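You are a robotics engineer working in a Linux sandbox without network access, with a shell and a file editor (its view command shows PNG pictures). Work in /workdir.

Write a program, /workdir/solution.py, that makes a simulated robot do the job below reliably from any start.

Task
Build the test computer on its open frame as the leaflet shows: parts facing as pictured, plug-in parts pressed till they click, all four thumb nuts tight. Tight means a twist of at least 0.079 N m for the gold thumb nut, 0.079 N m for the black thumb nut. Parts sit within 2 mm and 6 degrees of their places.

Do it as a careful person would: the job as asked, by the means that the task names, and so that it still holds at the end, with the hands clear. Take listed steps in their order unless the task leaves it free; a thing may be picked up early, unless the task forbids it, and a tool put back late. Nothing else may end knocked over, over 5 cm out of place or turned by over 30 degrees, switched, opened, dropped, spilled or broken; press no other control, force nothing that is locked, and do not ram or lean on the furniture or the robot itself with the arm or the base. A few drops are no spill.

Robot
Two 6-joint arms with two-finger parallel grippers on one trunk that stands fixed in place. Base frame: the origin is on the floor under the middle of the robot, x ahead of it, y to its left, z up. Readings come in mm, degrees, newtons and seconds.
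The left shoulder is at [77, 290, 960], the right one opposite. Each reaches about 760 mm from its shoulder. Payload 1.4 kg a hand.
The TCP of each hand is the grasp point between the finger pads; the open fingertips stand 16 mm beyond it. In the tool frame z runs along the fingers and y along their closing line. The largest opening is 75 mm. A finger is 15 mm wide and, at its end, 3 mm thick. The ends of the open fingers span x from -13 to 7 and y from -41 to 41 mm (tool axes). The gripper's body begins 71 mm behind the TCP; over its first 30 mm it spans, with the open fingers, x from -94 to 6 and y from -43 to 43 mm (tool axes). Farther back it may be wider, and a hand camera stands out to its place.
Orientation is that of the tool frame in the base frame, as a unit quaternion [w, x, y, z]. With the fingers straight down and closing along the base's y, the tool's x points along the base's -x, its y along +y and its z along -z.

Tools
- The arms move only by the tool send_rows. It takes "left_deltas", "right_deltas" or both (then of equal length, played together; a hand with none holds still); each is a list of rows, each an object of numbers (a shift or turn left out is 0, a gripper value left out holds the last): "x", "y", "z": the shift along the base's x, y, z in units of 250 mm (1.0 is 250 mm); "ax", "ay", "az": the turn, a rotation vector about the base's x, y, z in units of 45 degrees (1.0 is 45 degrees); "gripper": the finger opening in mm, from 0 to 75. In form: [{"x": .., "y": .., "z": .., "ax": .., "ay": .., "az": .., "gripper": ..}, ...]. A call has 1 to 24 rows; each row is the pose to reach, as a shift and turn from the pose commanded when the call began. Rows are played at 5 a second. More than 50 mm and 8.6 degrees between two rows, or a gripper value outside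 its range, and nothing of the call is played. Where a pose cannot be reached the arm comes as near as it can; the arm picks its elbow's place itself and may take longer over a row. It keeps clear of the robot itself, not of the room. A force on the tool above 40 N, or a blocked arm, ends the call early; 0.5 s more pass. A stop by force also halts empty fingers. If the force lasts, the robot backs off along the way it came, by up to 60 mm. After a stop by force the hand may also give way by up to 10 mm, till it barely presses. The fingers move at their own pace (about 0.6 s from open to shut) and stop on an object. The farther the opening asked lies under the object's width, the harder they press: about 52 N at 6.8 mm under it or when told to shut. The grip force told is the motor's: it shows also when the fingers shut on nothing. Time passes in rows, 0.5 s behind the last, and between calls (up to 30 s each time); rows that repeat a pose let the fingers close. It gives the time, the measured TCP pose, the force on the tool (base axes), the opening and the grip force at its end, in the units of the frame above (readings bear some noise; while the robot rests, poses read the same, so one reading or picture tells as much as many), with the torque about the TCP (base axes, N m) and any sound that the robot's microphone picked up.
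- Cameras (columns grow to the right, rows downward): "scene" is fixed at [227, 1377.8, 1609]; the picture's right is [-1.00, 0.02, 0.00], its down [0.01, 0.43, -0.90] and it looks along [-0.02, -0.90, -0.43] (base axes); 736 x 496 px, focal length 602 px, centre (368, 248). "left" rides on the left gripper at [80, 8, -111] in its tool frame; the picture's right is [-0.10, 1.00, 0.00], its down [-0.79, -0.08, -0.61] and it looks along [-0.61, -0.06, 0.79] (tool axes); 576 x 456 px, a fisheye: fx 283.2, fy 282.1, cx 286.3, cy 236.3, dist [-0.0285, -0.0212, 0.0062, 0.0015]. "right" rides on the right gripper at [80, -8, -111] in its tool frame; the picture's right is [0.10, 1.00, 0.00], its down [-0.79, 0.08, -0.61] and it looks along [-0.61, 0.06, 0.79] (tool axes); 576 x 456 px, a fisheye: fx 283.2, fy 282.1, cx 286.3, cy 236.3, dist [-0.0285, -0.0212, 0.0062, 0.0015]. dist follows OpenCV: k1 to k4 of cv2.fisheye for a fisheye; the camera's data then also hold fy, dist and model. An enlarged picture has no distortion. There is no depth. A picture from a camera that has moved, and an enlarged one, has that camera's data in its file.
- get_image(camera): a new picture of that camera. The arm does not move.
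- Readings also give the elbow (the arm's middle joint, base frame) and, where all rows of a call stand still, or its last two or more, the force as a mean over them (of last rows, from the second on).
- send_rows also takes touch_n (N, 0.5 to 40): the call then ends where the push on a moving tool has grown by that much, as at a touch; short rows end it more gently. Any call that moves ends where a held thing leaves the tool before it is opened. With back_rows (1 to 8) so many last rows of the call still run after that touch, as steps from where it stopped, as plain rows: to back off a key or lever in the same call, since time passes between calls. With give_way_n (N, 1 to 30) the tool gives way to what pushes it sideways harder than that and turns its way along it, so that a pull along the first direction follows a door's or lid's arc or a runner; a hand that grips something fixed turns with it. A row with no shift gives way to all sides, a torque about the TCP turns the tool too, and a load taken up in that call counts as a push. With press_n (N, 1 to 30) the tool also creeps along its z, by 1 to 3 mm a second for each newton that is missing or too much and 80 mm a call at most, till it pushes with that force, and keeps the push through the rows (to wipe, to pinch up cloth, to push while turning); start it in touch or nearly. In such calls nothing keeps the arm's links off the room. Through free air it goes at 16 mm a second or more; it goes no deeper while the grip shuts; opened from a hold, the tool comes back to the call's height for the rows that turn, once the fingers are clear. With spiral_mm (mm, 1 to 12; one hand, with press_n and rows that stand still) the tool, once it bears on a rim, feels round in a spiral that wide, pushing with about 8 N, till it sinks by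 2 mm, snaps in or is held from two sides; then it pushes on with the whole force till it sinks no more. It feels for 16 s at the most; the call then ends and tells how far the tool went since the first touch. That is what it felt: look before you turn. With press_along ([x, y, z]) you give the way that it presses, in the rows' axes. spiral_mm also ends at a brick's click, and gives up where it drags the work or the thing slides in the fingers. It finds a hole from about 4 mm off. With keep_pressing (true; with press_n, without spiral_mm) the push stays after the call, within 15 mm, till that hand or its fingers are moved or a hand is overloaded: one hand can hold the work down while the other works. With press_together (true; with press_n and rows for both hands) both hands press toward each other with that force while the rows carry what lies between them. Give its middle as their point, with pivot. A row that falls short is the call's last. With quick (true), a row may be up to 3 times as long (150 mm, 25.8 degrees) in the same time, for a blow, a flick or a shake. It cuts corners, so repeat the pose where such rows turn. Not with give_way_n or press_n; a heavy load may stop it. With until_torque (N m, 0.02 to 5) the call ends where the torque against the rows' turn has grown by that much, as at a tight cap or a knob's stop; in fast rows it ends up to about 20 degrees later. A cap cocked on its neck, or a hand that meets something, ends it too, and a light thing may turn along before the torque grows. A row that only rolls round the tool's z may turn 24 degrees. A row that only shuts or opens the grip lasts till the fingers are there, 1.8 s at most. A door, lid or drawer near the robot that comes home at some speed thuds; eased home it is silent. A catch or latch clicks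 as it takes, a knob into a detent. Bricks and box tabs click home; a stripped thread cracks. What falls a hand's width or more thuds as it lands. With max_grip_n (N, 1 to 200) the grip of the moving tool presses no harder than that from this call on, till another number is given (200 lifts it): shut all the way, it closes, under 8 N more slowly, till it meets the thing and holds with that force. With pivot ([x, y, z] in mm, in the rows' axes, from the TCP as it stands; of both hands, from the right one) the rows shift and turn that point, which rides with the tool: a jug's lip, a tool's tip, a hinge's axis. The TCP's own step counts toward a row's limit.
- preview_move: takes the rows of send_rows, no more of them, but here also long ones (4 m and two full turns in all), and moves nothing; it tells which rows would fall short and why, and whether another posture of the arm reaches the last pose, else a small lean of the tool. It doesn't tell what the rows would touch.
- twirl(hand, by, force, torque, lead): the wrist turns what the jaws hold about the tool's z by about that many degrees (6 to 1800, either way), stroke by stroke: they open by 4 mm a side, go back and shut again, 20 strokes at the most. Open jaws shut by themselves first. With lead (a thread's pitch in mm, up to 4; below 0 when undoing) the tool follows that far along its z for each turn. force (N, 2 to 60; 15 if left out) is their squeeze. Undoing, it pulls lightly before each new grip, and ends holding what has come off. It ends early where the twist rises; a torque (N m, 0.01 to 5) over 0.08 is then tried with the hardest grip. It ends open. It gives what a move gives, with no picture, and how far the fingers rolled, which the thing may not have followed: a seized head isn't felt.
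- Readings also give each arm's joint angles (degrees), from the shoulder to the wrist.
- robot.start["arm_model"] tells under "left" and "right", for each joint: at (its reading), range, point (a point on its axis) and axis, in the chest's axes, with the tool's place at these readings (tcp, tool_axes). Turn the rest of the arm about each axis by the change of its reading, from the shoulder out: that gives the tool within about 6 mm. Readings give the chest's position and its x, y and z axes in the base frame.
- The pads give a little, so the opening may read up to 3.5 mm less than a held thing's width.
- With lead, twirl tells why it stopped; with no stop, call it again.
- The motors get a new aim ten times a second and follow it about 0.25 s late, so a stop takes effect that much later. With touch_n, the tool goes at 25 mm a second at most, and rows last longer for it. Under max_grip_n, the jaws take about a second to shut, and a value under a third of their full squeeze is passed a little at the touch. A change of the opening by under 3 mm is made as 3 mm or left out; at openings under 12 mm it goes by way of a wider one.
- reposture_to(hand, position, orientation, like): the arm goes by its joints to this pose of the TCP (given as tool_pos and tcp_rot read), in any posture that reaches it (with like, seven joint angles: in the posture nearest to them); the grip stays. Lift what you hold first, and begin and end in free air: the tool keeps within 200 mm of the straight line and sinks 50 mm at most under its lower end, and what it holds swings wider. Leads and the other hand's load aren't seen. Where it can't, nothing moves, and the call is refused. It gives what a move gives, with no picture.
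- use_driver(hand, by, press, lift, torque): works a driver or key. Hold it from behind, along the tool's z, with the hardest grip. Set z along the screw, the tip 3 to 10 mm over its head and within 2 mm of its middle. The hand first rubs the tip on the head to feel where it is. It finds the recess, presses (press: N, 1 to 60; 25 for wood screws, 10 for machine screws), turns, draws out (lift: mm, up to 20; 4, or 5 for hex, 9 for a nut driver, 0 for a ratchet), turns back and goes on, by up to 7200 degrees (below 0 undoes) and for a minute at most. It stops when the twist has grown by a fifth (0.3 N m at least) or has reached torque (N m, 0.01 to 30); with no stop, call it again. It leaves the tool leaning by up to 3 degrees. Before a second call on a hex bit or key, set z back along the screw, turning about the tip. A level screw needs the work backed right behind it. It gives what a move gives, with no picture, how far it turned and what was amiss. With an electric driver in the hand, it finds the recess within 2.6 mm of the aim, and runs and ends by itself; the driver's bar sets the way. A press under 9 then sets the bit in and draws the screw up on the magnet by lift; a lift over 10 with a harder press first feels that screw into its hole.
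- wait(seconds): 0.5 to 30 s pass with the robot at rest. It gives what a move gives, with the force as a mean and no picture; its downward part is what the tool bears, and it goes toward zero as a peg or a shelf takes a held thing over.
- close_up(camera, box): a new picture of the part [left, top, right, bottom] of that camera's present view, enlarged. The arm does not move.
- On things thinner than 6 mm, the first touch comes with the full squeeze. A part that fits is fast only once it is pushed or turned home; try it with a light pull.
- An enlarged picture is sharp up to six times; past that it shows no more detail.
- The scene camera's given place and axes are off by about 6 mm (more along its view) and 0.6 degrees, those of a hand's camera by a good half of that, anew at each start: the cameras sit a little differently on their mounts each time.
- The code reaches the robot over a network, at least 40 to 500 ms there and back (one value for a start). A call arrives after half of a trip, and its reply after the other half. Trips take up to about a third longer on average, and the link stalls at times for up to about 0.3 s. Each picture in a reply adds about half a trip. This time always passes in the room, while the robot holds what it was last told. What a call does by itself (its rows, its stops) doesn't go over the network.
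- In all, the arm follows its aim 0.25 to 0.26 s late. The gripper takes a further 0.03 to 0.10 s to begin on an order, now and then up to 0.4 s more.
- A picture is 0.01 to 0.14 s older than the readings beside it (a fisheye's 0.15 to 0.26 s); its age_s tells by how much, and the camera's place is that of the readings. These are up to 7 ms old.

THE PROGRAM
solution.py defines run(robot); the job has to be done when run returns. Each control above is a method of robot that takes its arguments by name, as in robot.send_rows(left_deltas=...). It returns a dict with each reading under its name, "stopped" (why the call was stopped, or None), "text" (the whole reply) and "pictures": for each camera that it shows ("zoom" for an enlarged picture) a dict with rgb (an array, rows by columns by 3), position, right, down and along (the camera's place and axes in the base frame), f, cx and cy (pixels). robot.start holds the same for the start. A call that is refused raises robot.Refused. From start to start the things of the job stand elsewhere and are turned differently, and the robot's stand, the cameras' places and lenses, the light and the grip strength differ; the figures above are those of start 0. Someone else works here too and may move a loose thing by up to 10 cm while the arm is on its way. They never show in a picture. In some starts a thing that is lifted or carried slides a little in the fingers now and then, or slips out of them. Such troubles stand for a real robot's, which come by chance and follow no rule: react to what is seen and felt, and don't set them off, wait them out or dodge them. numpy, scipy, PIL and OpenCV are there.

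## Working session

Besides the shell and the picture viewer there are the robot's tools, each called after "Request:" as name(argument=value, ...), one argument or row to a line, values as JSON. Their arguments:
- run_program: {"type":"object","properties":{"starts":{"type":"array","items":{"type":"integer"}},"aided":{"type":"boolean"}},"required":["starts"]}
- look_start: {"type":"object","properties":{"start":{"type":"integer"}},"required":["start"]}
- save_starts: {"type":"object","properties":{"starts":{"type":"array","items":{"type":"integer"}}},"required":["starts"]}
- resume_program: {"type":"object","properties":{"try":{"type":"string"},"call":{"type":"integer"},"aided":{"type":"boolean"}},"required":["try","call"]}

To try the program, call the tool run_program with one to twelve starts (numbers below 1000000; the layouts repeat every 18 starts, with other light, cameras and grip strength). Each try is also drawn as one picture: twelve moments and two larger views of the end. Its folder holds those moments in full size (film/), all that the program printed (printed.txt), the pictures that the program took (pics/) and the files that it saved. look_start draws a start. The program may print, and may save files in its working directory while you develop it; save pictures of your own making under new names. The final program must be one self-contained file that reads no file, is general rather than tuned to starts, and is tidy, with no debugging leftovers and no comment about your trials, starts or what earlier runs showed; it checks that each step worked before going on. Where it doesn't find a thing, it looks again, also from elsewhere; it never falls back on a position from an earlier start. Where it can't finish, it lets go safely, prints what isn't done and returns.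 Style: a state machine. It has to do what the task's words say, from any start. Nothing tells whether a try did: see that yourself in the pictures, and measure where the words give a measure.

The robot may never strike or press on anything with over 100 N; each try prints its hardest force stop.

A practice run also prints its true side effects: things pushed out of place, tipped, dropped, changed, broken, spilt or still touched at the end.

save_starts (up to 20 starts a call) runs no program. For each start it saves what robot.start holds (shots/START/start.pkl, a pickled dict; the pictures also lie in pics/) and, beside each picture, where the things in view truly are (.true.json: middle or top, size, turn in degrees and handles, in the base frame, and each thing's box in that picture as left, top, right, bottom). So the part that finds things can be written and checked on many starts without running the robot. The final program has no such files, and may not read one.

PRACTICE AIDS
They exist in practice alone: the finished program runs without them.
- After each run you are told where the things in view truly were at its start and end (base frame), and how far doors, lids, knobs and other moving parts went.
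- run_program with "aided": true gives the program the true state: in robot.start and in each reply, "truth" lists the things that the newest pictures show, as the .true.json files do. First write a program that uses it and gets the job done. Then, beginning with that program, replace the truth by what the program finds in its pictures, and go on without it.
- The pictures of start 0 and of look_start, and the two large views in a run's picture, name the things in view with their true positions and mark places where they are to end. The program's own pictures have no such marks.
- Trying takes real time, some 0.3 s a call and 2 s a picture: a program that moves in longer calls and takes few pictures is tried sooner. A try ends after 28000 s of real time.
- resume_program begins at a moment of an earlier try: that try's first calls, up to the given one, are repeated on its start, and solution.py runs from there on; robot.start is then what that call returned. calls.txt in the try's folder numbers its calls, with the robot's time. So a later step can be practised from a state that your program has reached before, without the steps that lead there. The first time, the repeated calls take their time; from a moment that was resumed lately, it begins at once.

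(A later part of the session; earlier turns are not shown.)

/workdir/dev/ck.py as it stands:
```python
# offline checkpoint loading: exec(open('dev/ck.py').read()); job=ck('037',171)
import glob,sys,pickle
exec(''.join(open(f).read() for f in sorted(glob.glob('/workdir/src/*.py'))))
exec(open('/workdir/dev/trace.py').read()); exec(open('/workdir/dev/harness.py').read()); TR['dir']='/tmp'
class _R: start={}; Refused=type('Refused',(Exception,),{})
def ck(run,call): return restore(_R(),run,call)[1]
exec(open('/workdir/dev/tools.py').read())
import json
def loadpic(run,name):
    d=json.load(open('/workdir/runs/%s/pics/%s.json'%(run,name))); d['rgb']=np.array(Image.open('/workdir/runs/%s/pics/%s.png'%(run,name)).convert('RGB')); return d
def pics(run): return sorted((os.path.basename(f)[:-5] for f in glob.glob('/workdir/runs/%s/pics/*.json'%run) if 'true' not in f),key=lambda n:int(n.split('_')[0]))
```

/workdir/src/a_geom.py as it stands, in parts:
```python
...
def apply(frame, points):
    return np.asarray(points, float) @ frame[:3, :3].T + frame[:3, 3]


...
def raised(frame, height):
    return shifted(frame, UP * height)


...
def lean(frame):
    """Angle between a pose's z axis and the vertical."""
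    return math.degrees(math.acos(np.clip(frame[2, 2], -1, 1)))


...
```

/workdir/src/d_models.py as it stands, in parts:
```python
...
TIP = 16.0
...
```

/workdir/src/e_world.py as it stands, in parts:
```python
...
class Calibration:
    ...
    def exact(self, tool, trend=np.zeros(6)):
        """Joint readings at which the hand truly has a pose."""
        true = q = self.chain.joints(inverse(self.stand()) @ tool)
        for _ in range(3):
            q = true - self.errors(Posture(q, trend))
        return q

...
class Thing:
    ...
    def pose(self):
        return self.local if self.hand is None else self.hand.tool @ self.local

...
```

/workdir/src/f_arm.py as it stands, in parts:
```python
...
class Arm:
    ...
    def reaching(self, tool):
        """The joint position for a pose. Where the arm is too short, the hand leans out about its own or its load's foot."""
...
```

```bash
cd /workdir && sed -n '420,440p' src/i_skills.py; cat > /tmp/t2.py <<'E'
exec(open('/workdir/dev/ck.py').read())
np.set_printoptions(precision=2,suppress=True,linewidth=150)
job=ck('066_start110',519)
S=job.scene; P=job.planner; t=job.thing; m=job.move; arm=m.arm
print(job.state,t.pose[:3,3],m.shift)
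tool=t.pose@m.grasp; print(tool, lean(tool))
for h in (30,14,4,-1): print(h,arm.calibration.exact(raised(tool,h)))
j2=ck('066_start110',527); t2=j2.thing; a2=j2.arms[0]
tool=t2.pose@m.grasp
print('after look',t2.pose[:3,3], S.bench.pose[:3,3], j2.scene.bench.pose[:3,3])
for h in (30,14,4,-1): print(h,a2.calibration.exact(raised(tool,h)), a2.reaching(raised(tool,h)))
print('now',a2.posture.q,a2.tool[:3,3],apply(a2.tool,(0,0,TIP)))
print(a2.calibration.values-arm.calibration.values)
print(a2.calibration.values)
E
OMP_NUM_THREADS=1 python3 /tmp/t2.py; grep -n "class Calibration" -A95 src/e_world.py
```

```text
    def ease(self, arm):
        arm.push(arm.tool, -2.0 * UP, apply(arm.load.local, arm.load.shape.middle), 3)

    def withdraw(self, arm, height=40.0):
        arm.slide(raised(arm.tool, height), 8.0)

    # ---- fitting

    def place(self, seat):
        return self.scene.computer.pose @ seat.local

    def miss(self, thing, seat):
        """The largest sideways error at the lower corners of a part, and their least and greatest height."""
        feet = thing.shape.feet.mean(0, keepdims=True) if thing.kind.repeats > 4 else thing.shape.feet
        errors = apply(inverse(self.place(seat)) @ thing.pose, feet) - feet
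        return errors[np.hypot(errors[:, 0], errors[:, 1]).argmax(), :2], np.array([errors[:, 2].min(), errors[:, 2].max()])

    def sight_in(self, arm, thing, seat):
        """Measures a part and the computer in one picture, and again from the side if the other hand is watching."""
        scene, found, seen = self.scene, False, False
        for k, eye in enumerate([arm, self.other(arm)][:1 + self.other(arm).watching] + [arm]):
drag [762.73 214.76 740.01] [-52.73  60.25   0.  ]
[[  0.23   0.57   0.79 761.21]
 [  0.86   0.26  -0.43 208.32]
 [ -0.45   0.78  -0.44 765.94]
 [  0.     0.     0.     1.  ]] 116.00000000000009
30 [  8.22  83.48  36.23   1.2   70.09 -76.21]
14 [  8.23  86.2   34.34   0.36  70.1  -76.21]
4 [  8.24  88.1   32.73   0.06  70.1  -76.2 ]
-1 [  8.24  89.13  31.76  -0.    70.11 -76.2 ]
after look [768.05 216.11 739.73] [613.94 266.48 740.  ] [613.94 266.48 740.  ]
30 [  7.75  88.12  26.78   7.14  69.39 -77.15] [  7.75  86.29  32.     2.25  69.41 -77.16]
14 [  7.76  91.64  23.23   7.17  69.4  -77.15] [  7.76  88.55  32.    -0.98  69.43 -77.15]
4 [  7.77  94.83  18.92   8.24  69.41 -77.14] [  7.77  88.3   32.     1.71  69.41 -77.14]
-1 [  7.77  97.9   13.74  10.32  69.41 -77.14] [  7.77  88.8   32.     1.17  69.41 -77.14]
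now [  7.52  93.79  23.79   8.36  69.52 -77.57] [755.48 216.41 744.78] [767.52 209.5  736.82]
[-0.73  0.5   0.34  0.02 -0.05  0.02  0.11  0.35  0.02 -0.11 -0.02  0.04 -0.06 -0.03 -0.04  0.03  0.32 -0.    0.   -0.15 -0.09 -0.05  1.54  6.07
 -0.   -0.    0.    0.   -0.    0.    0.08 -0.04 -0.08 -0.42 -0.1   0.01 -0.04 -0.08 -0.1  -0.02  0.03 -0.03]
[-25.31  22.47   4.69   0.24  -1.14   0.53   0.27   1.63  -0.97  -4.86   0.95   6.91  -0.31  -0.15  -0.37   0.13   0.32  -0.02   0.    -0.02   0.42
   1.6    2.81   7.82  -0.13  -0.01  -0.01   0.01  -0.04  -0.01   0.06  -0.09  -0.04   0.04  -0.15   0.07   0.44  -4.    -0.69   0.24   0.18  -0.06]
62:class Calibration:
63-    """Where a hand and its camera truly are for given joint readings."""
64-
65-    STAND, JOINTS, DRIFT, MOUNT = slice(0, 6), slice(6, 36), slice(30, 36), slice(36, 42)
66-    WANDER = np.array([0.07, 0.1, 0.12, 0.25, 0.2, 0.2])
67-    SPREAD = np.concatenate([(1.0, 1.0, 2.0, 0.15, 0.15, 0.15), (0.5, 0.8, 1.5, 3.0, 1.8, 2.0),
68-                             (0.2, 0.4, 0.3, 0.6, 1.2, 0.3), (0.01, 0.6, 1.0, 3.0, 5.0, 12.0),
69-                             (0.08, 0.05, 0.03, 0.05, 0.06, 0.05), WANDER, (3.0, 3.0, 3.5, 0.35, 0.35, 0.5)])
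70-    USUAL = np.array([0.0, 30.0, 80.0, 50.0, 90.0, 0.0])
71-
72-    def __init__(self, chain, mount, belief):
73-        self.chain, self.mount, self.belief = chain, mount, belief
74-        self.values = np.zeros(len(self.SPREAD))
75-        belief.enrol(self, np.diag(self.SPREAD ** 2))
76-
77-    def correct(self, change):
78-        self.values = self.values + change
79-
80-    def terms(self, posture):
81-        """Each joint's error is made of an offset, a scale error, sag, backlash and a slow drift."""
82-        points, hinges, tool = self.chain.links(posture.q)
83-        weight = (np.cross(UP, apply(tool, (-35.0, 0.0, -95.0)) - points) * hinges).sum(1) / 300
84-        return np.hstack([np.eye(6), np.diag((posture.q - self.USUAL) / 50), np.diag(weight),
85-                          np.diag(posture.trend), np.eye(6)])
86-
87-    def stand(self):
88-        return twisted(np.eye(4), self.chain.base, self.values[self.STAND])
89-
90-    def errors(self, posture):
91-        return self.terms(posture) @ self.values[self.JOINTS]
92-
93-    def tool(self, posture):
94-        return self.stand() @ self.chain.tool(posture.q + self.errors(posture))
95-
96-    def eye(self, posture):
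97-        return self.tool(posture) @ twisted(self.mount, self.mount[:3, 3], self.values[self.MOUNT])
98-
99-    def tool_rows(self, posture, point):
100-        """How the hand's twist about a point depends on the filter's state."""
101-        points, hinges, _ = self.chain.links(posture.q + self.errors(posture))
102-        points, hinges = apply(self.stand(), points), hinges @ self.stand()[:3, :3].T
103-        block = np.zeros((6, len(self.values)))
104-        block[:, self.STAND] = lever(pose(points[0]), point)
105-        block[:, self.JOINTS] = np.vstack([np.radians(np.cross(hinges, point - points)).T, hinges.T]) @ self.terms(posture)
106-        return self.belief.rows(self, block)
107-
108-    def eye_rows(self, posture, point):
109-        rows = self.tool_rows(posture, point)
110-        rows[:, self.slot][:, self.MOUNT] = lever(pose(self.eye(posture)[:3, 3], self.tool(posture)[:3, :3]), point)
111-        return rows
112-
113-    def wander(self, distance):
114-        """Lets the drift forget itself over a distance (degrees) that the joints have moved."""
115-        keep = math.exp(-distance / 60.0)
116-        index = np.arange(self.slot.start, self.slot.stop)[self.DRIFT]
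117-        covariance = self.belief.covariance
118-        covariance[index] *= keep
119-        covariance[:, index] *= keep
120-        covariance[index, index] += (1 - keep ** 2) * self.WANDER ** 2
121-        self.values[self.DRIFT] *= keep
122-
123-    def exact(self, tool, trend=np.zeros(6)):
124-        """Joint readings at which the hand truly has a pose."""
125-        true = q = self.chain.joints(inverse(self.stand()) @ tool)
126-        for _ in range(3):
127-            q = true - self.errors(Posture(q, trend))
128-        return q
129-
130-    def roughly(self, tools):
131-        """Joint readings, to about a degree, for many true poses."""
132-        true = self.chain.joints(inverse(self.stand()) @ tools)
133-        offsets, scales = self.values[self.JOINTS].reshape(5, 6)[:2]
134-        return true - offsets - scales * (true - self.USUAL) / 50
135-
136-    def leeway(self, tools):
137-        return leeway(self.roughly(tools))
138-
139-
140-class Thing:
141-    """A thing on the bench or in a hand. Its pose is kept in the world, or in the tool frame while it is held."""
142-
143-    def __init__(self, name, kind, belief):
144-        self.name, self.kind, self.shape, self.belief = name, kind, kind.shape, belief
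145-        self.local, self.hand, self.width, self.seen, self.last, self.certain = None, None, 0.0, False, None, True
146-        belief.enrol(self, np.zeros((6, 6)))
147-
148-    @property
149-    def pose(self):
150-        return self.local if self.hand is None else self.hand.tool @ self.local
151-
152-    @property
153-    def middle(self):
154-        return apply(self.pose, self.shape.middle)
155-
156-    def put(self, local, covariance, hand=None):
157-        self.local, self.hand, self.seen = local, hand, self.seen and hand is None
```

```bash
cd /workdir; wc -l src/*.py
```

```text
   149 src/a_geom.py
    85 src/b_kin.py
   545 src/c_vision.py
   218 src/d_models.py
   115 src/d_parts.py
   182 src/e_world.py
   268 src/f_arm.py
   472 src/g_sight.py
   554 src/h_plan.py
   261 src/h_slide.py
   788 src/i_skills.py
   291 src/j_job.py
  3928 total
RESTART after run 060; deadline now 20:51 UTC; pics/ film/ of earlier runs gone
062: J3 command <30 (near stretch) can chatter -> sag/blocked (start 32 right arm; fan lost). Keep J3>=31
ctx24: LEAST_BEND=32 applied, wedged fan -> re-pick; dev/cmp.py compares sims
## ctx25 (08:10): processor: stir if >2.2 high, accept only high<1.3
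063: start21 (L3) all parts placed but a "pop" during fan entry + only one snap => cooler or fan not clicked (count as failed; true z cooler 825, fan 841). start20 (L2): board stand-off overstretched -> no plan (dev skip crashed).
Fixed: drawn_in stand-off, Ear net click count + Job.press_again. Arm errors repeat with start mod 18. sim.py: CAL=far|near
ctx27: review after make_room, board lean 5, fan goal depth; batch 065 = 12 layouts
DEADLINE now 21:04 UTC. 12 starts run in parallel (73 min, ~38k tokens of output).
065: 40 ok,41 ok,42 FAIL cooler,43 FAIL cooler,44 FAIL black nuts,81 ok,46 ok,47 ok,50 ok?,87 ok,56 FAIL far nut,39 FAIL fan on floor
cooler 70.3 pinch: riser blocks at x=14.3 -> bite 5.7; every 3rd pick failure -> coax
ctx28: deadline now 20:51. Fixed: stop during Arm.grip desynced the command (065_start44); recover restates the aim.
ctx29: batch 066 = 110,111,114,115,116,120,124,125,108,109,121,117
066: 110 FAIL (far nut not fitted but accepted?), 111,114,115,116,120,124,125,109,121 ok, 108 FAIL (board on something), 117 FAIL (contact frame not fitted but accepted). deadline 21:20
```

```bash
cd /workdir; cat src/g_sight.py
```

```text
# --------------------------------------------------------------------- scene

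def in_holder(name, height=5.0, axes=None):
    return pose(np.add(RACK_AT, (*HOLDERS[name][:2], height)), axes)


STORED = [("mainboard", pose((0, 0, 21.6)), (1.5, 1.5, 0.3, 0.3, 0.3, 1.0)),
          ("processor", pose((-150, 60, 16)), (4, 4, 0.3, 0.5, 0.5, 7)),
          ("contact frame", pose((-150, -35, 16)), (8, 5, 1.5, 1, 8, 3)),
          ("memory", in_holder("near memory", 4, ry(3.4)), (0.5, 0.5, 0.5, 0.4, 3, 0.4)),
          ("memory", in_holder("far memory", 4, ry(-3.4)), (0.5, 0.5, 0.5, 0.4, 3, 0.4)),
          ("power module", in_holder("power", 4), (0.5, 0.5, 0.5, 2, 0.5, 0.7)),
          ("drive", in_holder("drive", 4), (0.5, 1.0, 0.5, 2, 0.5, 0.7)),
          ("card", in_holder("card", 4), (0.5, 1.0, 0.5, 3, 0.5, 0.5)),
          ("cooler", in_holder("cooler", 4), (1, 1, 0.5, 1, 1, 1)),
          ("fan", in_holder("fan", 44), (1, 1, 0.5, 1, 2, 1))]
LANDMARKS = (("mainboard",), ("memory", "power module", "drive", "card"))
LOOSE = ["frame", "heat sink", "gold nut", "gold nut", "button", "black nut", "black nut"]
STILL, STANDING = np.zeros((6, 6)), variances((0.1, 0.1, 0.02, 0.02, 0.02, 0.05))
SETTLED, NUDGED = variances((0.8, 0.8, 0.1, 0.2, 0.2, 1.5)), variances((6.0, 6.0, 0.2, 0.1, 0.1, 4.0))
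SLIDING, SLIPPED = variances((0.15, 0.05, 0.15, 0.08, 0.3, 0.08)), variances((5.0, 0.7, 5.0, 2.0, 14.0, 2.0))
UNSURE, TOPPLED = variances((1.5, 0.1, 1.5, 0.3, 1.5, 0.3)), variances((3.0, 3.0, 3.0, 6.0, 6.0, 5.0))
SQUARE_TURNS = Rotation.create_group("O").as_matrix()
LYING, TILTED = np.array([1.0, 1.0, 0.3, 0.5, 0.5, 1.0]), np.array([1.0, 1.0, 4.0, 8.0, 8.0, 1.0])


def across_sight(view, point):
    return np.linalg.svd((point - view.eye[:3, 3])[None])[2][1:]


def along_to(origin, ray, height):
    """Where a ray comes to a height."""
    return origin + ray * (height - origin[2]) / ray[2]


def settled(kind, frame, floor):
    """The resting pose into which a thing falls from a pose close to it."""
    best = None
    for rest, k in itertools.product(kind.rests, range(kind.repeats)):
        rest = rest @ pose(axes=rz(360 * k / kind.repeats))
        swing = frame[:3, :3] @ rest[:3, :3].T
        if best is None or swing[2, 2] > best[0]:
            best = swing[2, 2], pose(axes=rz(heading(swing))) @ rest
    lowest = kind.shape.corners[apply(frame, kind.shape.corners)[:, 2].argmin()]
    return shifted(best[1], np.r_[(apply(frame, lowest) - apply(best[1], lowest))[:2], floor])


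class Scene:
    """The bench and all that is on it, kept up to date from the hands' pictures."""

    def __init__(self, robot):
        self.belief, self.ear = Belief(), Ear()
        self.arms = [Arm(robot, side, self.belief, self.ear) for side in ("left", "right")]
        common = np.zeros((6, len(self.belief.covariance)))
        for arm in self.arms:
            common[:, arm.calibration.slot][:, Calibration.STAND] = lever(pose((500, 0, BENCH_TOP)), arm.chain.base).T
        self.belief.covariance += common.T @ variances((40, 40, 8, 0.7, 0.7, 2.5)) @ common
        self.kinds = catalogue()
        self.mat = mat_model()
        self.bench = Thing("bench", Kind(joined([(self.mat, pose()), *trays()]), MAT, 0.0), self.belief)
        stocks = [[(self.kinds[name].shape, stored) for name, stored, _ in STORED if name in names] for names in LANDMARKS]
        self.landmarks = [Thing("tray", Kind(joined([tray, *stock]), TRAY, 0.0), self.belief) for tray, stock in zip(trays(), stocks)]
        self.fingers = Thing("fingers", Kind(hand_shape(75.0), FINGER, 0.0), self.belief)
        self.things = [Thing(name, self.kinds[name], self.belief) for name in [entry[0] for entry in STORED] + LOOSE]
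        self.computer, self.fitted = self.named("frame")[0], {}

    def named(self, name):
        return [thing for thing in self.things if thing.name == name]

    def placed(self):
        return [thing for thing in self.things if thing.local is not None]

    def homes(self, thing):
        return [self.bench.pose @ stored for name, stored, _ in STORED if name == thing.name]

    def grounded(self, thing):
        """A thing's pose, raised out of the mat or tray if it has been measured a little too low."""
        floor = min(self.bare.heights(thing.middle), BENCH_TOP + 4.0)
        return raised(thing.pose, max(floor - apply(thing.pose, thing.shape.corners)[:, 2].min(), 0.0))

    def is_loose(self, thing):
        """Whether a thing is out of the places in the trays."""
        return not any(gap(home, thing.pose)[0] < 25 and lean(thing.pose) < 25 for home in self.homes(thing))

    def distrust(self, point):
        """Has the things near a mishap measured anew when they next come into view."""
        for thing in self.placed():
            if thing.hand is None and thing is not self.computer and norm((thing.middle - point)[:2]) < thing.shape.radius + 70:
                self.belief.loosen(thing, SETTLED)
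                thing.seen = False

    def bare(self):
        shoulders = Shape([box((100, 166), (-495, 495), (840, 895), None)])
        return Relief([(self.bench.shape, self.bench.pose), (shoulders, pose())])

    def relief(self, *without, extra=()):
        things = [(thing.shape, thing.pose) for thing in self.placed() if thing.hand is None and thing not in without]
        return Relief([*things, *extra], self.bare)

    def scenery(self, *without):
        """Shapes and poses of all that a camera may see."""
        hands = [(hand_shape(round(arm.opening, 1)), arm.tool) for arm in self.arms if self.fingers not in without]
        if any(thing in self.landmarks for thing in without):
            return [(self.mat, self.bench.pose), *hands]
        return [(thing.shape, thing.pose) for thing in [self.bench, *self.placed()]
                if thing.local is not None and thing not in without] + hands

    # ---- measuring

    def match(self, arm, view, thing, change=STILL):
        """Fits a thing to a picture, as widely as the doubt about it and a change since the last look ask."""
        view.eye = arm.eye
        middle, radius = thing.middle, min(thing.shape.radius, 150.0)
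        own = thing.rows(middle)[:, thing.slot]
        rows = thing.rows(middle) - arm.calibration.eye_rows(arm.posture, middle)
        sight = middle - view.eye[:3, 3]
        noise = variances([0.08] * 3 + [math.degrees(0.08 / radius)] * 3) + own @ change @ own.T
        noise[:3, :3] += np.outer(sight, sight) * (0.14 / radius + 1.0 / radius ** 2) ** 2
        match = Match([view], thing.shape, thing.pose, self.belief.doubt(rows) + noise, self.scenery(thing)).solve()
        match.rows, match.change, match.colours = rows, change, match.colouring()
        match.quality = math.sqrt(match.support * match.colours) * (match.count >= 8)
        match.good = match.quality >= np.interp(min(match.doubt, 0.6 * match.moved + 0.5), (1.0, 4.0), (0.3, 0.42)) and match.surprise < 7.0
        return match

    def adopt(self, thing, match):
        self.belief.loosen(thing, match.change)
        self.belief.learn(match.rows, match.prior, match.twist, match.covariance)

    def measure(self, arm, view, thing, change=STILL, upset=None, least=0.0):
        """Measures a thing that may have moved a little or, if that fits clearly better, a good deal."""
        match = self.match(arm, view, thing, change)
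        if upset is not None and (match.quality < 0.62 or match.surprise > 4.0):
            wide = self.match(arm, view, thing, upset)
            match = wide if wide.good and (wide.quality > match.quality + 0.06 or not match.good) else match
        good = match.good and match.quality >= least
        trace("measure", thing.name + "*" * (match.change is upset), match, good, view, self)
        if good and not (thing.hand is arm and thing.seen and match.moved < 0.1):
            self.adopt(thing, match)
            view.eye, thing.seen = arm.eye, True
        return good

    def exposure(self, view, thing, frame=None):
        """The share of a thing that is in a picture and not hidden."""
        points = apply(thing.pose if frame is None else frame, thing.shape.edges.mean(1)[::len(thing.shape.edges) // 60 + 1])
        reach = np.linalg.norm(points - view.eye[:3, 3], axis=1)
        depth = cast(self.scenery(thing), view.eye[:3, 3], unit(points - view.eye[:3, 3]))[0]
        return np.mean(view.shows(view.project(points)) & (depth > reach - 5))

    def zoom(self, arm, points, margin=10.0):
        """An enlarged picture of some points and their surroundings."""
        lens = arm.lens
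        lens.eye = arm.eye
        pixels = lens.project(np.asarray(points))
        low, high = pixels.min(0), pixels.max(0)
        least = max(48.0 * (lens.rays((low + high) / 2) @ lens.eye[:3, 2]) ** 2, 16.0)
        half = min(max((high - low).max() / 2 + margin / lens.grain(np.mean(points, axis=0)), least), 200.0)
        middle = np.clip((low + high) / 2, half + 1, lens.size - half - 1)
        return self.picture(arm, [*(middle - half), *(middle + half)])

    def picture(self, arm, box=None):
        """A new picture, with its exposure and tint set by what is known to be in it."""
        view = arm.picture(box)
        if arm.oriented:
            pixels = np.stack(np.meshgrid(*(np.linspace(4, size - 5, 24) for size in view.size)), -1).reshape(-1, 2)
            _, colour, normal, _ = cast(self.scenery(), view.eye[:3, 3], view.rays(pixels))
            expected, seen = shaded(colour, normal), sample(view.blurred(1.5), pixels)
            good = ~np.isnan(expected[:, 0]) & (likeness(seen, expected) > 0.25) & view.shows(pixels)
            if good.sum() > 40:
                view.rgb, view.blurs = view.rgb * np.float32(np.median((expected[good] + 5) / (seen[good] + 5), axis=0)), {}
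        return view

    def look_at(self, arm, thing, change=STILL, upset=None, least=0.0):
        """Measures a thing in an enlarged picture."""
        doubt = self.belief.doubt(thing.rows(thing.middle) - arm.calibration.eye_rows(arm.posture, thing.middle)) + change
        margin = (8.0 if upset is None else 14.0) + min(1.5 * math.sqrt(np.trace(doubt[:3, :3])), 30.0)
        return self.measure(arm, self.zoom(arm, apply(thing.pose, thing.shape.corners), margin), thing, change, upset, least)

    # ---- getting to know the cameras and the bench

    def calibrate(self, arm):
        """Learns from the fingers how the camera sits, and from the mat how it tints."""
        view = arm.picture()
        pixels = np.stack(np.meshgrid(*(np.arange(0, size, 4) for size in view.size)), -1).reshape(-1, 2)
        colours = sample(view.rgb, pixels[view.rays(pixels)[:, 2] < -0.5])
        mat = colours[likeness(colours, np.array(MAT, float)) > 0.5]
        if len(mat) > 200:
            arm.gain = arm.gain * MAT / np.median(mat, axis=0)
        self.fingers.shape = hand_shape(round(arm.opening, 1))
        self.fingers.put(pose(), STILL, arm)
        tips = [(x, y * (arm.opening / 2 + 10), z) for x, z in ((7, TIP), (-30, -20)) for y in (-1, 1)]
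        return self.measure(arm, self.zoom(arm, apply(arm.tool, tips)), self.fingers)

    def orient(self, arm):
        """Finds the trays in an arm's first pictures, with the help of the parts stored on them."""
        view, board = arm.picture(), self.kinds["mainboard"]
        if self.bench.local is None:
            arm.oriented = any(self.try_bench(arm, view, pixel) for pixel in self.spots(view, board, board.marks[0], None))
            for thing, (_, stored, spread) in zip(self.things, STORED if arm.oriented else ()):
                thing.put(self.bench.pose @ stored, variances(spread))
            return
        for tray in sorted(self.landmarks, key=lambda tray: view.grain(tray.middle)):
            view.eye = arm.eye
            if self.exposure(view, tray) > 0.75 and view.grain(tray.middle) < 1.7:
                arm.oriented |= self.look_at(arm, tray, least=0.55)

    def try_bench(self, arm, view, pixel):
        """Takes a green patch for the mainboard on its tray, and sees whether that fits."""
        stored, before = STORED[0][1], self.belief.covariance.copy()
        point = view.on_level(pixel, BENCH_TOP + stored[2, 3])
        for thing in (self.bench, *self.landmarks):
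            thing.put(pose(point - stored[:3, 3]), STILL)
        self.belief.tie(across_sight(view, point) @ arm.calibration.eye_rows(arm.posture, point)[:3], np.eye(2) * 20.0 ** 2)
        if not self.look_at(arm, self.landmarks[0], least=0.58):
            self.bench.local, self.belief.covariance = None, before
            return False
        offset = arm.calibration.values[:3] * (1, 1, 0)
        for thing in (self.bench, *self.landmarks):
            thing.local = shifted(thing.local, -offset)
        for each in self.arms:
            each.calibration.values[:3] -= offset
        return True

    # ---- finding things

    def ground(self, view):
        """For a grid of pixels: the colours expected, and where nothing new can be made out."""
        grid = np.stack(np.meshgrid(*(np.arange(0, size, 2) for size in view.size)), -1)
        x, y, _ = np.moveaxis(apply(inverse(self.bench.pose), view.on_level(grid, BENCH_TOP + 20)), -1, 0)
        inside = (x > BENCH_X[0] - 60) & (x < 330) & (y > BENCH_Y[0] - 50) & (y < BENCH_Y[1] + 30) & view.shows(grid)
        expected = np.full((*inside.shape, 3), np.nan)
        _, colour, normal, _ = cast(self.scenery(), view.eye[:3, 3], view.rays(grid[inside]))
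        expected[inside] = shaded(colour, normal)
        return expected

    def spots(self, view, kind, mark, expected):
        """Pixels where a patch of a telling colour shows that nothing known accounts for, the likeliest first."""
        seen = view.blurred(0.7)[::2, ::2]
        like = likeness(seen, mark.colour)
        if expected is not None and kind.shape.radius < 20:
            like = np.maximum(like, likeness(seen, 0.75 * mark.colour + 0.25 * expected))
        mask = like > 0.4
        if expected is not None:
            known = np.isnan(expected[..., 0]) | (likeness(np.nan_to_num(expected), mark.colour) > 0.4)
            mask &= (like > likeness(seen, expected)) & ~known
        size = 1 + 2 * (kind.shape.radius > 40)
        mask = cv2.morphologyEx(mask.astype(np.uint8), cv2.MORPH_OPEN, np.ones((2, 2) if size == 1 else (size, size)))
        mask = cv2.morphologyEx(mask, cv2.MORPH_CLOSE, np.ones((size, size)))
        _, _, stats, centres = cv2.connectedComponentsWithStats(mask)
        found = []
        for cells, pixel in zip(stats[1:, cv2.CC_STAT_AREA], 2 * centres[1:]):
            area = cells * (2 * view.grain(view.on_level(pixel, BENCH_TOP + 10))) ** 2
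            if 0.1 * mark.patch < area < min(6 * kind.shape.radius ** 2, 12 * mark.patch) and view.rays(pixel)[2] < -0.25:
                crowded = 0.0 if expected is None or kind.shape.radius > 20 else 1.0 - self.plainness(view, pixel, expected)
                found.append((abs(math.log(area / mark.patch)) + 5.0 * crowded, pixel))
        return [pixel for _, pixel in sorted(found, key=lambda entry: entry[0])]

    @staticmethod
    def plainness(view, pixel, expected):
        """How well the surroundings of a small thing at a pixel look as they should."""
        ring = np.array([rz(angle)[:2, 0] for angle in range(0, 360, 15)]) * 19.0 / view.grain(view.on_level(pixel, BENCH_TOP + 10))
        x, y = np.clip((pixel + ring) / 2, 0, np.array(expected.shape[1::-1]) - 1).astype(int).T
        return likeness(view.blurred(0.7)[2 * y, 2 * x], expected[y, x]).mean()

    def clues(self, view, thing, expected):
        """Marks and pixels worth a closer look. A thing that was lost may show any of its colours, not far from where it was."""
        kind = thing.kind
        if thing.last is None:
            return [(kind.marks[0], pixel) for pixel in self.spots(view, kind, kind.marks[0], expected)[:4]]
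        found = [(gap(pose(view.on_level(pixel, BENCH_TOP + 10)), thing.last)[0] + 25 * rank, mark, pixel)
                 for mark in kind.marks for rank, pixel in enumerate(self.spots(view, kind, mark, expected))]
        return [(mark, pixel) for far, mark, pixel in sorted(found, key=lambda entry: entry[0])[:5] if far < 400 or kind.shape.radius < 20]

    def support(self, point):
        """Height of what lies under a point."""
        fixed = [(thing.shape, thing.pose) for thing in (self.bench, self.computer) if thing.local is not None]
        offsets = np.array([(0, 0, 0), (4, 0, 0), (-4, 0, 0), (0, 4, 0), (0, -4, 0)])
        drops = [cast(fixed, np.r_[point[:2], BENCH_TOP + 300] + offset, -UP[None])[0][0] for offset in offsets]
        return BENCH_TOP + 300 - min(np.median(drops), 300.0)

    def resting(self, kind, mark, origin, ray):
        """Poses on level ground that put a coloured patch on a ray, each with the rank of the side that it rests on."""
        for rank, rest in enumerate(kind.rests):
            height = apply(rest, mark.at)[2]
            floor = self.support(along_to(origin, ray, BENCH_TOP + height))
            for yaw in range(0, 360 // kind.repeats if abs(rest[2, 2]) > 0.99 else 360, 30):
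                frame = pose(axes=rz(yaw)) @ rest
                yield shifted(frame, along_to(origin, ray, floor + height) - apply(frame, mark.at)), rank

    def guesses(self, view, thing, mark, ray):
        """Rated poses on level ground that put a coloured patch near a ray: the best ones, and the best on each side."""
        kind, others, random, rated = thing.kind, self.scenery(thing), np.random.default_rng(0), []
        for frame, rank in self.resting(kind, mark, view.eye[:3, 3], ray):
            jitter = random.normal(size=(48, 6)) * (*[0.1 * kind.shape.radius + max(0.5, view.grain(frame[:3, 3]))] * 2, 0, 0, 0, 8)
            frames = twisted(frame, apply(frame, kind.shape.middle), jitter * (np.arange(48) > 0)[:, None])
            scores = Pattern(view, kind.shape, frame, others).rate(frames)
            rated.append((scores.max(), frames[scores.argmax()], rank))
        rated.sort(key=lambda entry: -entry[0] * (1.0 if entry[2] == 0 else 0.96))
        ranks = [rank for *_, rank in rated]
        rated = [entry[:2] for k, entry in enumerate(rated) if k < 3 or ranks[:k].count(ranks[k]) < 1 + (len(kind.rests) < 4)]
        return sorted(rated, key=lambda entry: -entry[0])[:8]

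    def evidence(self, view, thing, point):
        return Evidence(view, thing.shape, self.scenery(thing), point)

    def tumbled(self, view, thing, mark, ray):
        """Rated poses of a fallen thing near a ray, which may lean on whatever is there."""
        kind, origin, ground, random = thing.kind, view.eye[:3, 3], self.relief(thing), np.random.default_rng(0)
        point = origin + ray * min(cast(self.scenery(thing), origin, ray[None])[0][0] - 8.0, 900.0)
        evidence, radius = self.evidence(view, thing, point), kind.shape.radius
        probes = kind.shape.middle + radius * np.array([UP, -UP] + [(1, 0, 0)] * (kind.repeats == 1))

        def bettered(frames, count, spread, keep):
            jitter = random.normal(size=(count, len(frames), 6)) * spread * np.repeat((0.12 * radius, 9.0), 3)
            jitter[0], jitter[:count // 3, :, 3:5] = 0.0, 0.0
            tries = twisted(frames, placed(frames, kind.shape.middle[None])[:, 0], jitter)
            tries = ground.lowered(kind, tries.reshape(-1, 4, 4), ray)
            gains = evidence.rate(tries)[0]
            best = gains.reshape(count, -1).argmax(0) * len(frames) + np.arange(len(frames))
            best = best[spaced(placed(tries[best], probes).reshape(len(best), -1), np.argsort(-gains[best]), 0.6 * radius, keep)]
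            return tries[best], gains[best]

        axes = [rz(yaw) @ rest[:3, :3] for rest in kind.rests for yaw in range(0, 360, 15)] * 3
        axes = np.concatenate([axes, Rotation.random(1200, random_state=0).as_matrix()])
        frames = np.array([pose(point - each @ mark.at, each) for each in axes])
        for stage in ((3, 1.2, 50), (30, 1.0, 24), (40, 0.7, 12), (50, 0.4, 12)):
            frames, gains = bettered(frames, *stage)
        flips = [turned_about(pose(), kind.shape.middle, flip) for flip in SQUARE_TURNS]
        frames = np.concatenate([frames, frames[0] @ np.array(flips)])
        for stage in ((24, 0.4, 10), (50, 0.2, 4)):
            frames, gains = bettered(frames, *stage)
        return [(gain, frame) for gain, frame in zip(gains, frames) if gain >= gains[0] - 0.3 * abs(gains[0])]

    def try_pose(self, arm, view, thing, frame, spread):
        """Fits a thing from a guess that was read off this picture. Gives the fit and the belief that goes with it."""
        before = self.belief.covariance.copy()
        thing.put(frame, variances(spread * (80, 80, 1, 1, 1, 10)))
        rows = thing.rows(thing.middle) - arm.calibration.eye_rows(arm.posture, thing.middle)
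        self.belief.tie(across_sight(view, thing.middle) @ rows[:3], np.eye(2) * (0.06 * thing.shape.radius + 0.6) ** 2)
        match = self.match(arm, view, thing)
        match.belief, self.belief.covariance, thing.local = self.belief.covariance, before, None
        return match

    def identify(self, arm, view, thing, mark, pixel):
        """Looks whether a coloured patch is the thing, and how it lies. One that was lost may lean on something."""
        ray, fallen = view.rays(pixel), thing.last is not None and thing is not self.computer
        guess, least = (self.tumbled, (0.15, 0.25)) if fallen else (self.guesses, (0.2, 0.3) if thing.shape.radius < 20 else (0.25, 0.35))
        guesses = guess(view, thing, mark, ray)
        trace("guess", thing.name, guesses[0][0], apply(guesses[0][1], thing.shape.middle))
        if guesses[0][0] < least[0]:
            return False
        if thing.shape.radius < 90 * view.grain(guesses[0][1][:3, 3]):
            view = self.zoom(arm, apply(guesses[0][1], thing.shape.corners), 0.5 * thing.shape.radius)
            guesses = guess(view, thing, mark, ray)
            trace("guess", thing.name, guesses[0][0], apply(guesses[0][1], thing.shape.middle))
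            if guesses[0][0] < least[1]:
                return False
        if fallen and guesses[0][0] > 0.7:
            guesses += self.guesses(view, thing, mark, ray)
        return self.recognise(arm, view, thing, [frame for _, frame in guesses], 30 < thing.shape.radius < 120)

    def recognise(self, arm, view, thing, frames, tilted, rival=0.0):
        """Takes the thing to be where it best fits a picture from some guesses, if it fits well."""
        spreads = [TILTED if tilted or gap(frame, settled(thing.kind, frame, 0.0))[1] > 3 else LYING for frame in frames]
        matches = [self.try_pose(arm, view, thing, frame, spread) for frame, spread in zip(frames, spreads)]
        best = max(matches, key=lambda match: match.quality + np.interp(lean(match.frame), (20, 40, 140, 160), (0.03, 0, 0, -0.05)))
        least = 0.56 if thing.shape.radius < 20 else 0.52
        if thing.last is not None:
            gain, area = np.ravel(self.evidence(view, thing, apply(best.frame, thing.shape.middle)).rate(best.frame[None]))
            least += np.interp(gain / (area + 0.05), (0.0, 0.2, 0.5, 1.2), (0.2, 0.06, 0.0, -0.05))
            trace("   cand", [(round(m.quality, 2), round(lean(m.frame))) for m in matches], gain / (area + 0.05), area, least)
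        good = best.quality >= max(least, rival) and self.exposure(view, thing, best.frame) > 0.65
        trace("identify", thing.name, best, good, view, self)
        if good:
            self.belief.covariance, thing.local, thing.hand, thing.seen = best.belief, best.guess, None, True
            self.adopt(thing, best)
            view.eye, thing.certain = arm.eye, thing.name != "fan"
            (self.turn_nut if thing.certain else self.turn_fan)(view, thing)
        return good

    def turn_fan(self, view, fan):
        """Takes the fan to be turned as its hub and its blades tell, if a picture shows one of its faces well."""
        frame, origin = fan.pose, view.eye[:3, 3]
        eye = apply(inverse(frame), origin)

        def seen(radii, angles):
            points = np.array([rx(angle) @ (12.5 * np.sign(eye[0]), radius, 0) for radius in radii for angle in angles])
            sights, pixels = apply(frame, points) - origin, view.project(apply(frame, points))
            free = view.shows(pixels) & (cast(self.scenery(fan), origin, unit(sights))[0] > np.linalg.norm(sights, axis=1))
            return unit(points - eye)[free], tones(sample(view.blurred(0.7), pixels))[free], free.mean()

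        _, hub, hub_share = seen((4, 9), range(0, 360, 30))
        _, housing, housing_share = seen((42,), [corner + aside for corner in range(45, 360, 90) for aside in (-13, 13)])
        rays, blades, share = seen((16.5, 18, 23, 24, 28.5, 29.5, 34.5), [angle for angle in range(0, 360, 2) if abs(angle % 90 - 45) > 7])
        if abs(unit(eye)[0]) < 0.5 or view.grain(fan.middle) > 0.7 or min(hub_share, housing_share, share) < 0.45:
            return
        bright = np.median(hub[:, 0]) - np.median(housing[:, 0]) > 0.45
        turns, rotor = [rz(0 if bright == (eye[0] < 0) else 180) @ rx(roll) for roll in range(0, 360, 90)], rotor_model()
        fits = np.array([np.corrcoef(np.isfinite(rotor.cast(eye @ axes, rays @ axes)[0]), blades[:, 1].clip(0, 1))[0, 1] for axes in turns])
        trace("blades", unit(eye)[0], share, np.median(hub[:, 0]) - np.median(housing[:, 0]), fits)
        if fits.max() > max(0.25, np.sort(fits)[-2] + 0.13):
            fan.local, fan.certain = fan.local @ pose(axes=turns[fits.argmax()]), True

    def turn_nut(self, view, thing):
        """Takes a nut to be the other way round if its foot shows no hole, or its top shows one. Gives whether it does."""
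        frame, top, toward = thing.pose, thing.shape.high[2], unit(view.eye[:3, 3] - thing.middle)
        end, circle = top * (frame[:3, 2] @ toward > 0), np.array([rz(angle)[0] for angle in range(0, 360, 20)])

        def brightness(points):
            return sample(view.blurred(1.0), view.project(apply(frame, points + end * UP))).sum(-1)

        if not thing.kind.bored or abs(frame[:3, 2] @ toward) < 0.4 or view.grain(thing.middle) > 0.6:
            return False
        contrast = min(brightness(0.8 * circle + off).mean() for off in 1.0 * circle) / np.percentile(brightness(4.0 * circle), 35)
        trace("hole", thing.name, end, contrast, frame[:3, 2] @ toward)
        if contrast > 0.5 if end else contrast < 0.8:
            return False
        thing.local = thing.local @ pose(top * UP, rx(180))
        return True

    def reconsider(self, arm, thing):
        """Takes a small thing to lie on another side if that fits a picture clearly better. Gives whether it does."""
        view, mark, frame = self.zoom(arm, apply(thing.pose, thing.shape.corners)), thing.kind.marks[0], thing.local
        quality = self.match(arm, view, thing).quality
        if quality > 0.45 and self.turn_nut(view, thing):
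            return True
        guesses = self.guesses(view, thing, mark, unit(apply(frame, mark.at) - view.eye[:3, 3])) if quality < 0.62 else []
        frames = [guess for _, guess in guesses if 37 < lean(inverse(frame) @ guess) <= (143 if thing.kind.bored else 180)]
        if frames and self.recognise(arm, view, thing, frames, False, quality + 0.07):
            return True
        thing.local = frame
        return False

    def look_back(self, arm, thing):
        """Looks closely for a lost thing: as it last stood, back in its holder, and anywhere near."""
        view = self.zoom(arm, [(*thing.last[:2, 3], BENCH_TOP + 15)], thing.shape.radius + 50.0)
        frames = [home for home in self.homes(thing) if all(gap(home, other.pose)[0] > 10 for other in self.placed())]
        points = apply(thing.last, thing.kind.skin)
        fall = max((points[:, 2] - self.relief().heights(points)).min(), 0.0)
        frames = [frame for frame in frames + [raised(thing.last, -fall)] * int(fall < 25) if self.exposure(view, thing, frame) > 0.65]
        if not (frames and self.recognise(arm, view, thing, frames, True)):
            self.find_missing(arm, view)

    def plainly_shown(self, view, thing):
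        return view.grain(thing.middle) < 0.25 + 0.1 * min(thing.shape.radius, 14.0) and self.exposure(view, thing) > 0.7

    def looks_right(self, view, thing):
        """Whether the colours in a wide picture are much as the thing should make them."""
        jitter = np.random.default_rng(0).normal(size=(60, 6)) * (2.5, 2.5, 0.5, 0, 0, 1)
        pattern = Pattern(view, thing.shape, thing.pose, self.scenery(thing))
        return pattern.rate(twisted(thing.pose, thing.middle, jitter)).max() > 0.42

    def scan(self, arm):
        """Takes a wide picture, checks what is known against it and looks in it for what is missing."""
        view = self.picture(arm)
        for thing in sorted(self.things, key=lambda thing: -thing.shape.radius):
            if thing.local is not None and thing.hand is None and self.plainly_shown(view, thing):
                if not (thing.seen and self.looks_right(view, thing)):
                    if not self.look_at(arm, thing, SETTLED if thing.seen else STILL, NUDGED if thing.seen else None, 0.38):
                        thing.forget()
                    view.eye = arm.eye
        self.find_missing(arm, view)

    def find_missing(self, arm, view):
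        expected = None
        for thing in sorted(self.things, key=lambda thing: -thing.shape.radius):
            if thing.local is None:
                expected = self.ground(view) if expected is None else expected
                if any(self.identify(arm, view, thing, *clue) for clue in self.clues(view, thing, expected)):
                    expected, view.eye = None, arm.eye
```

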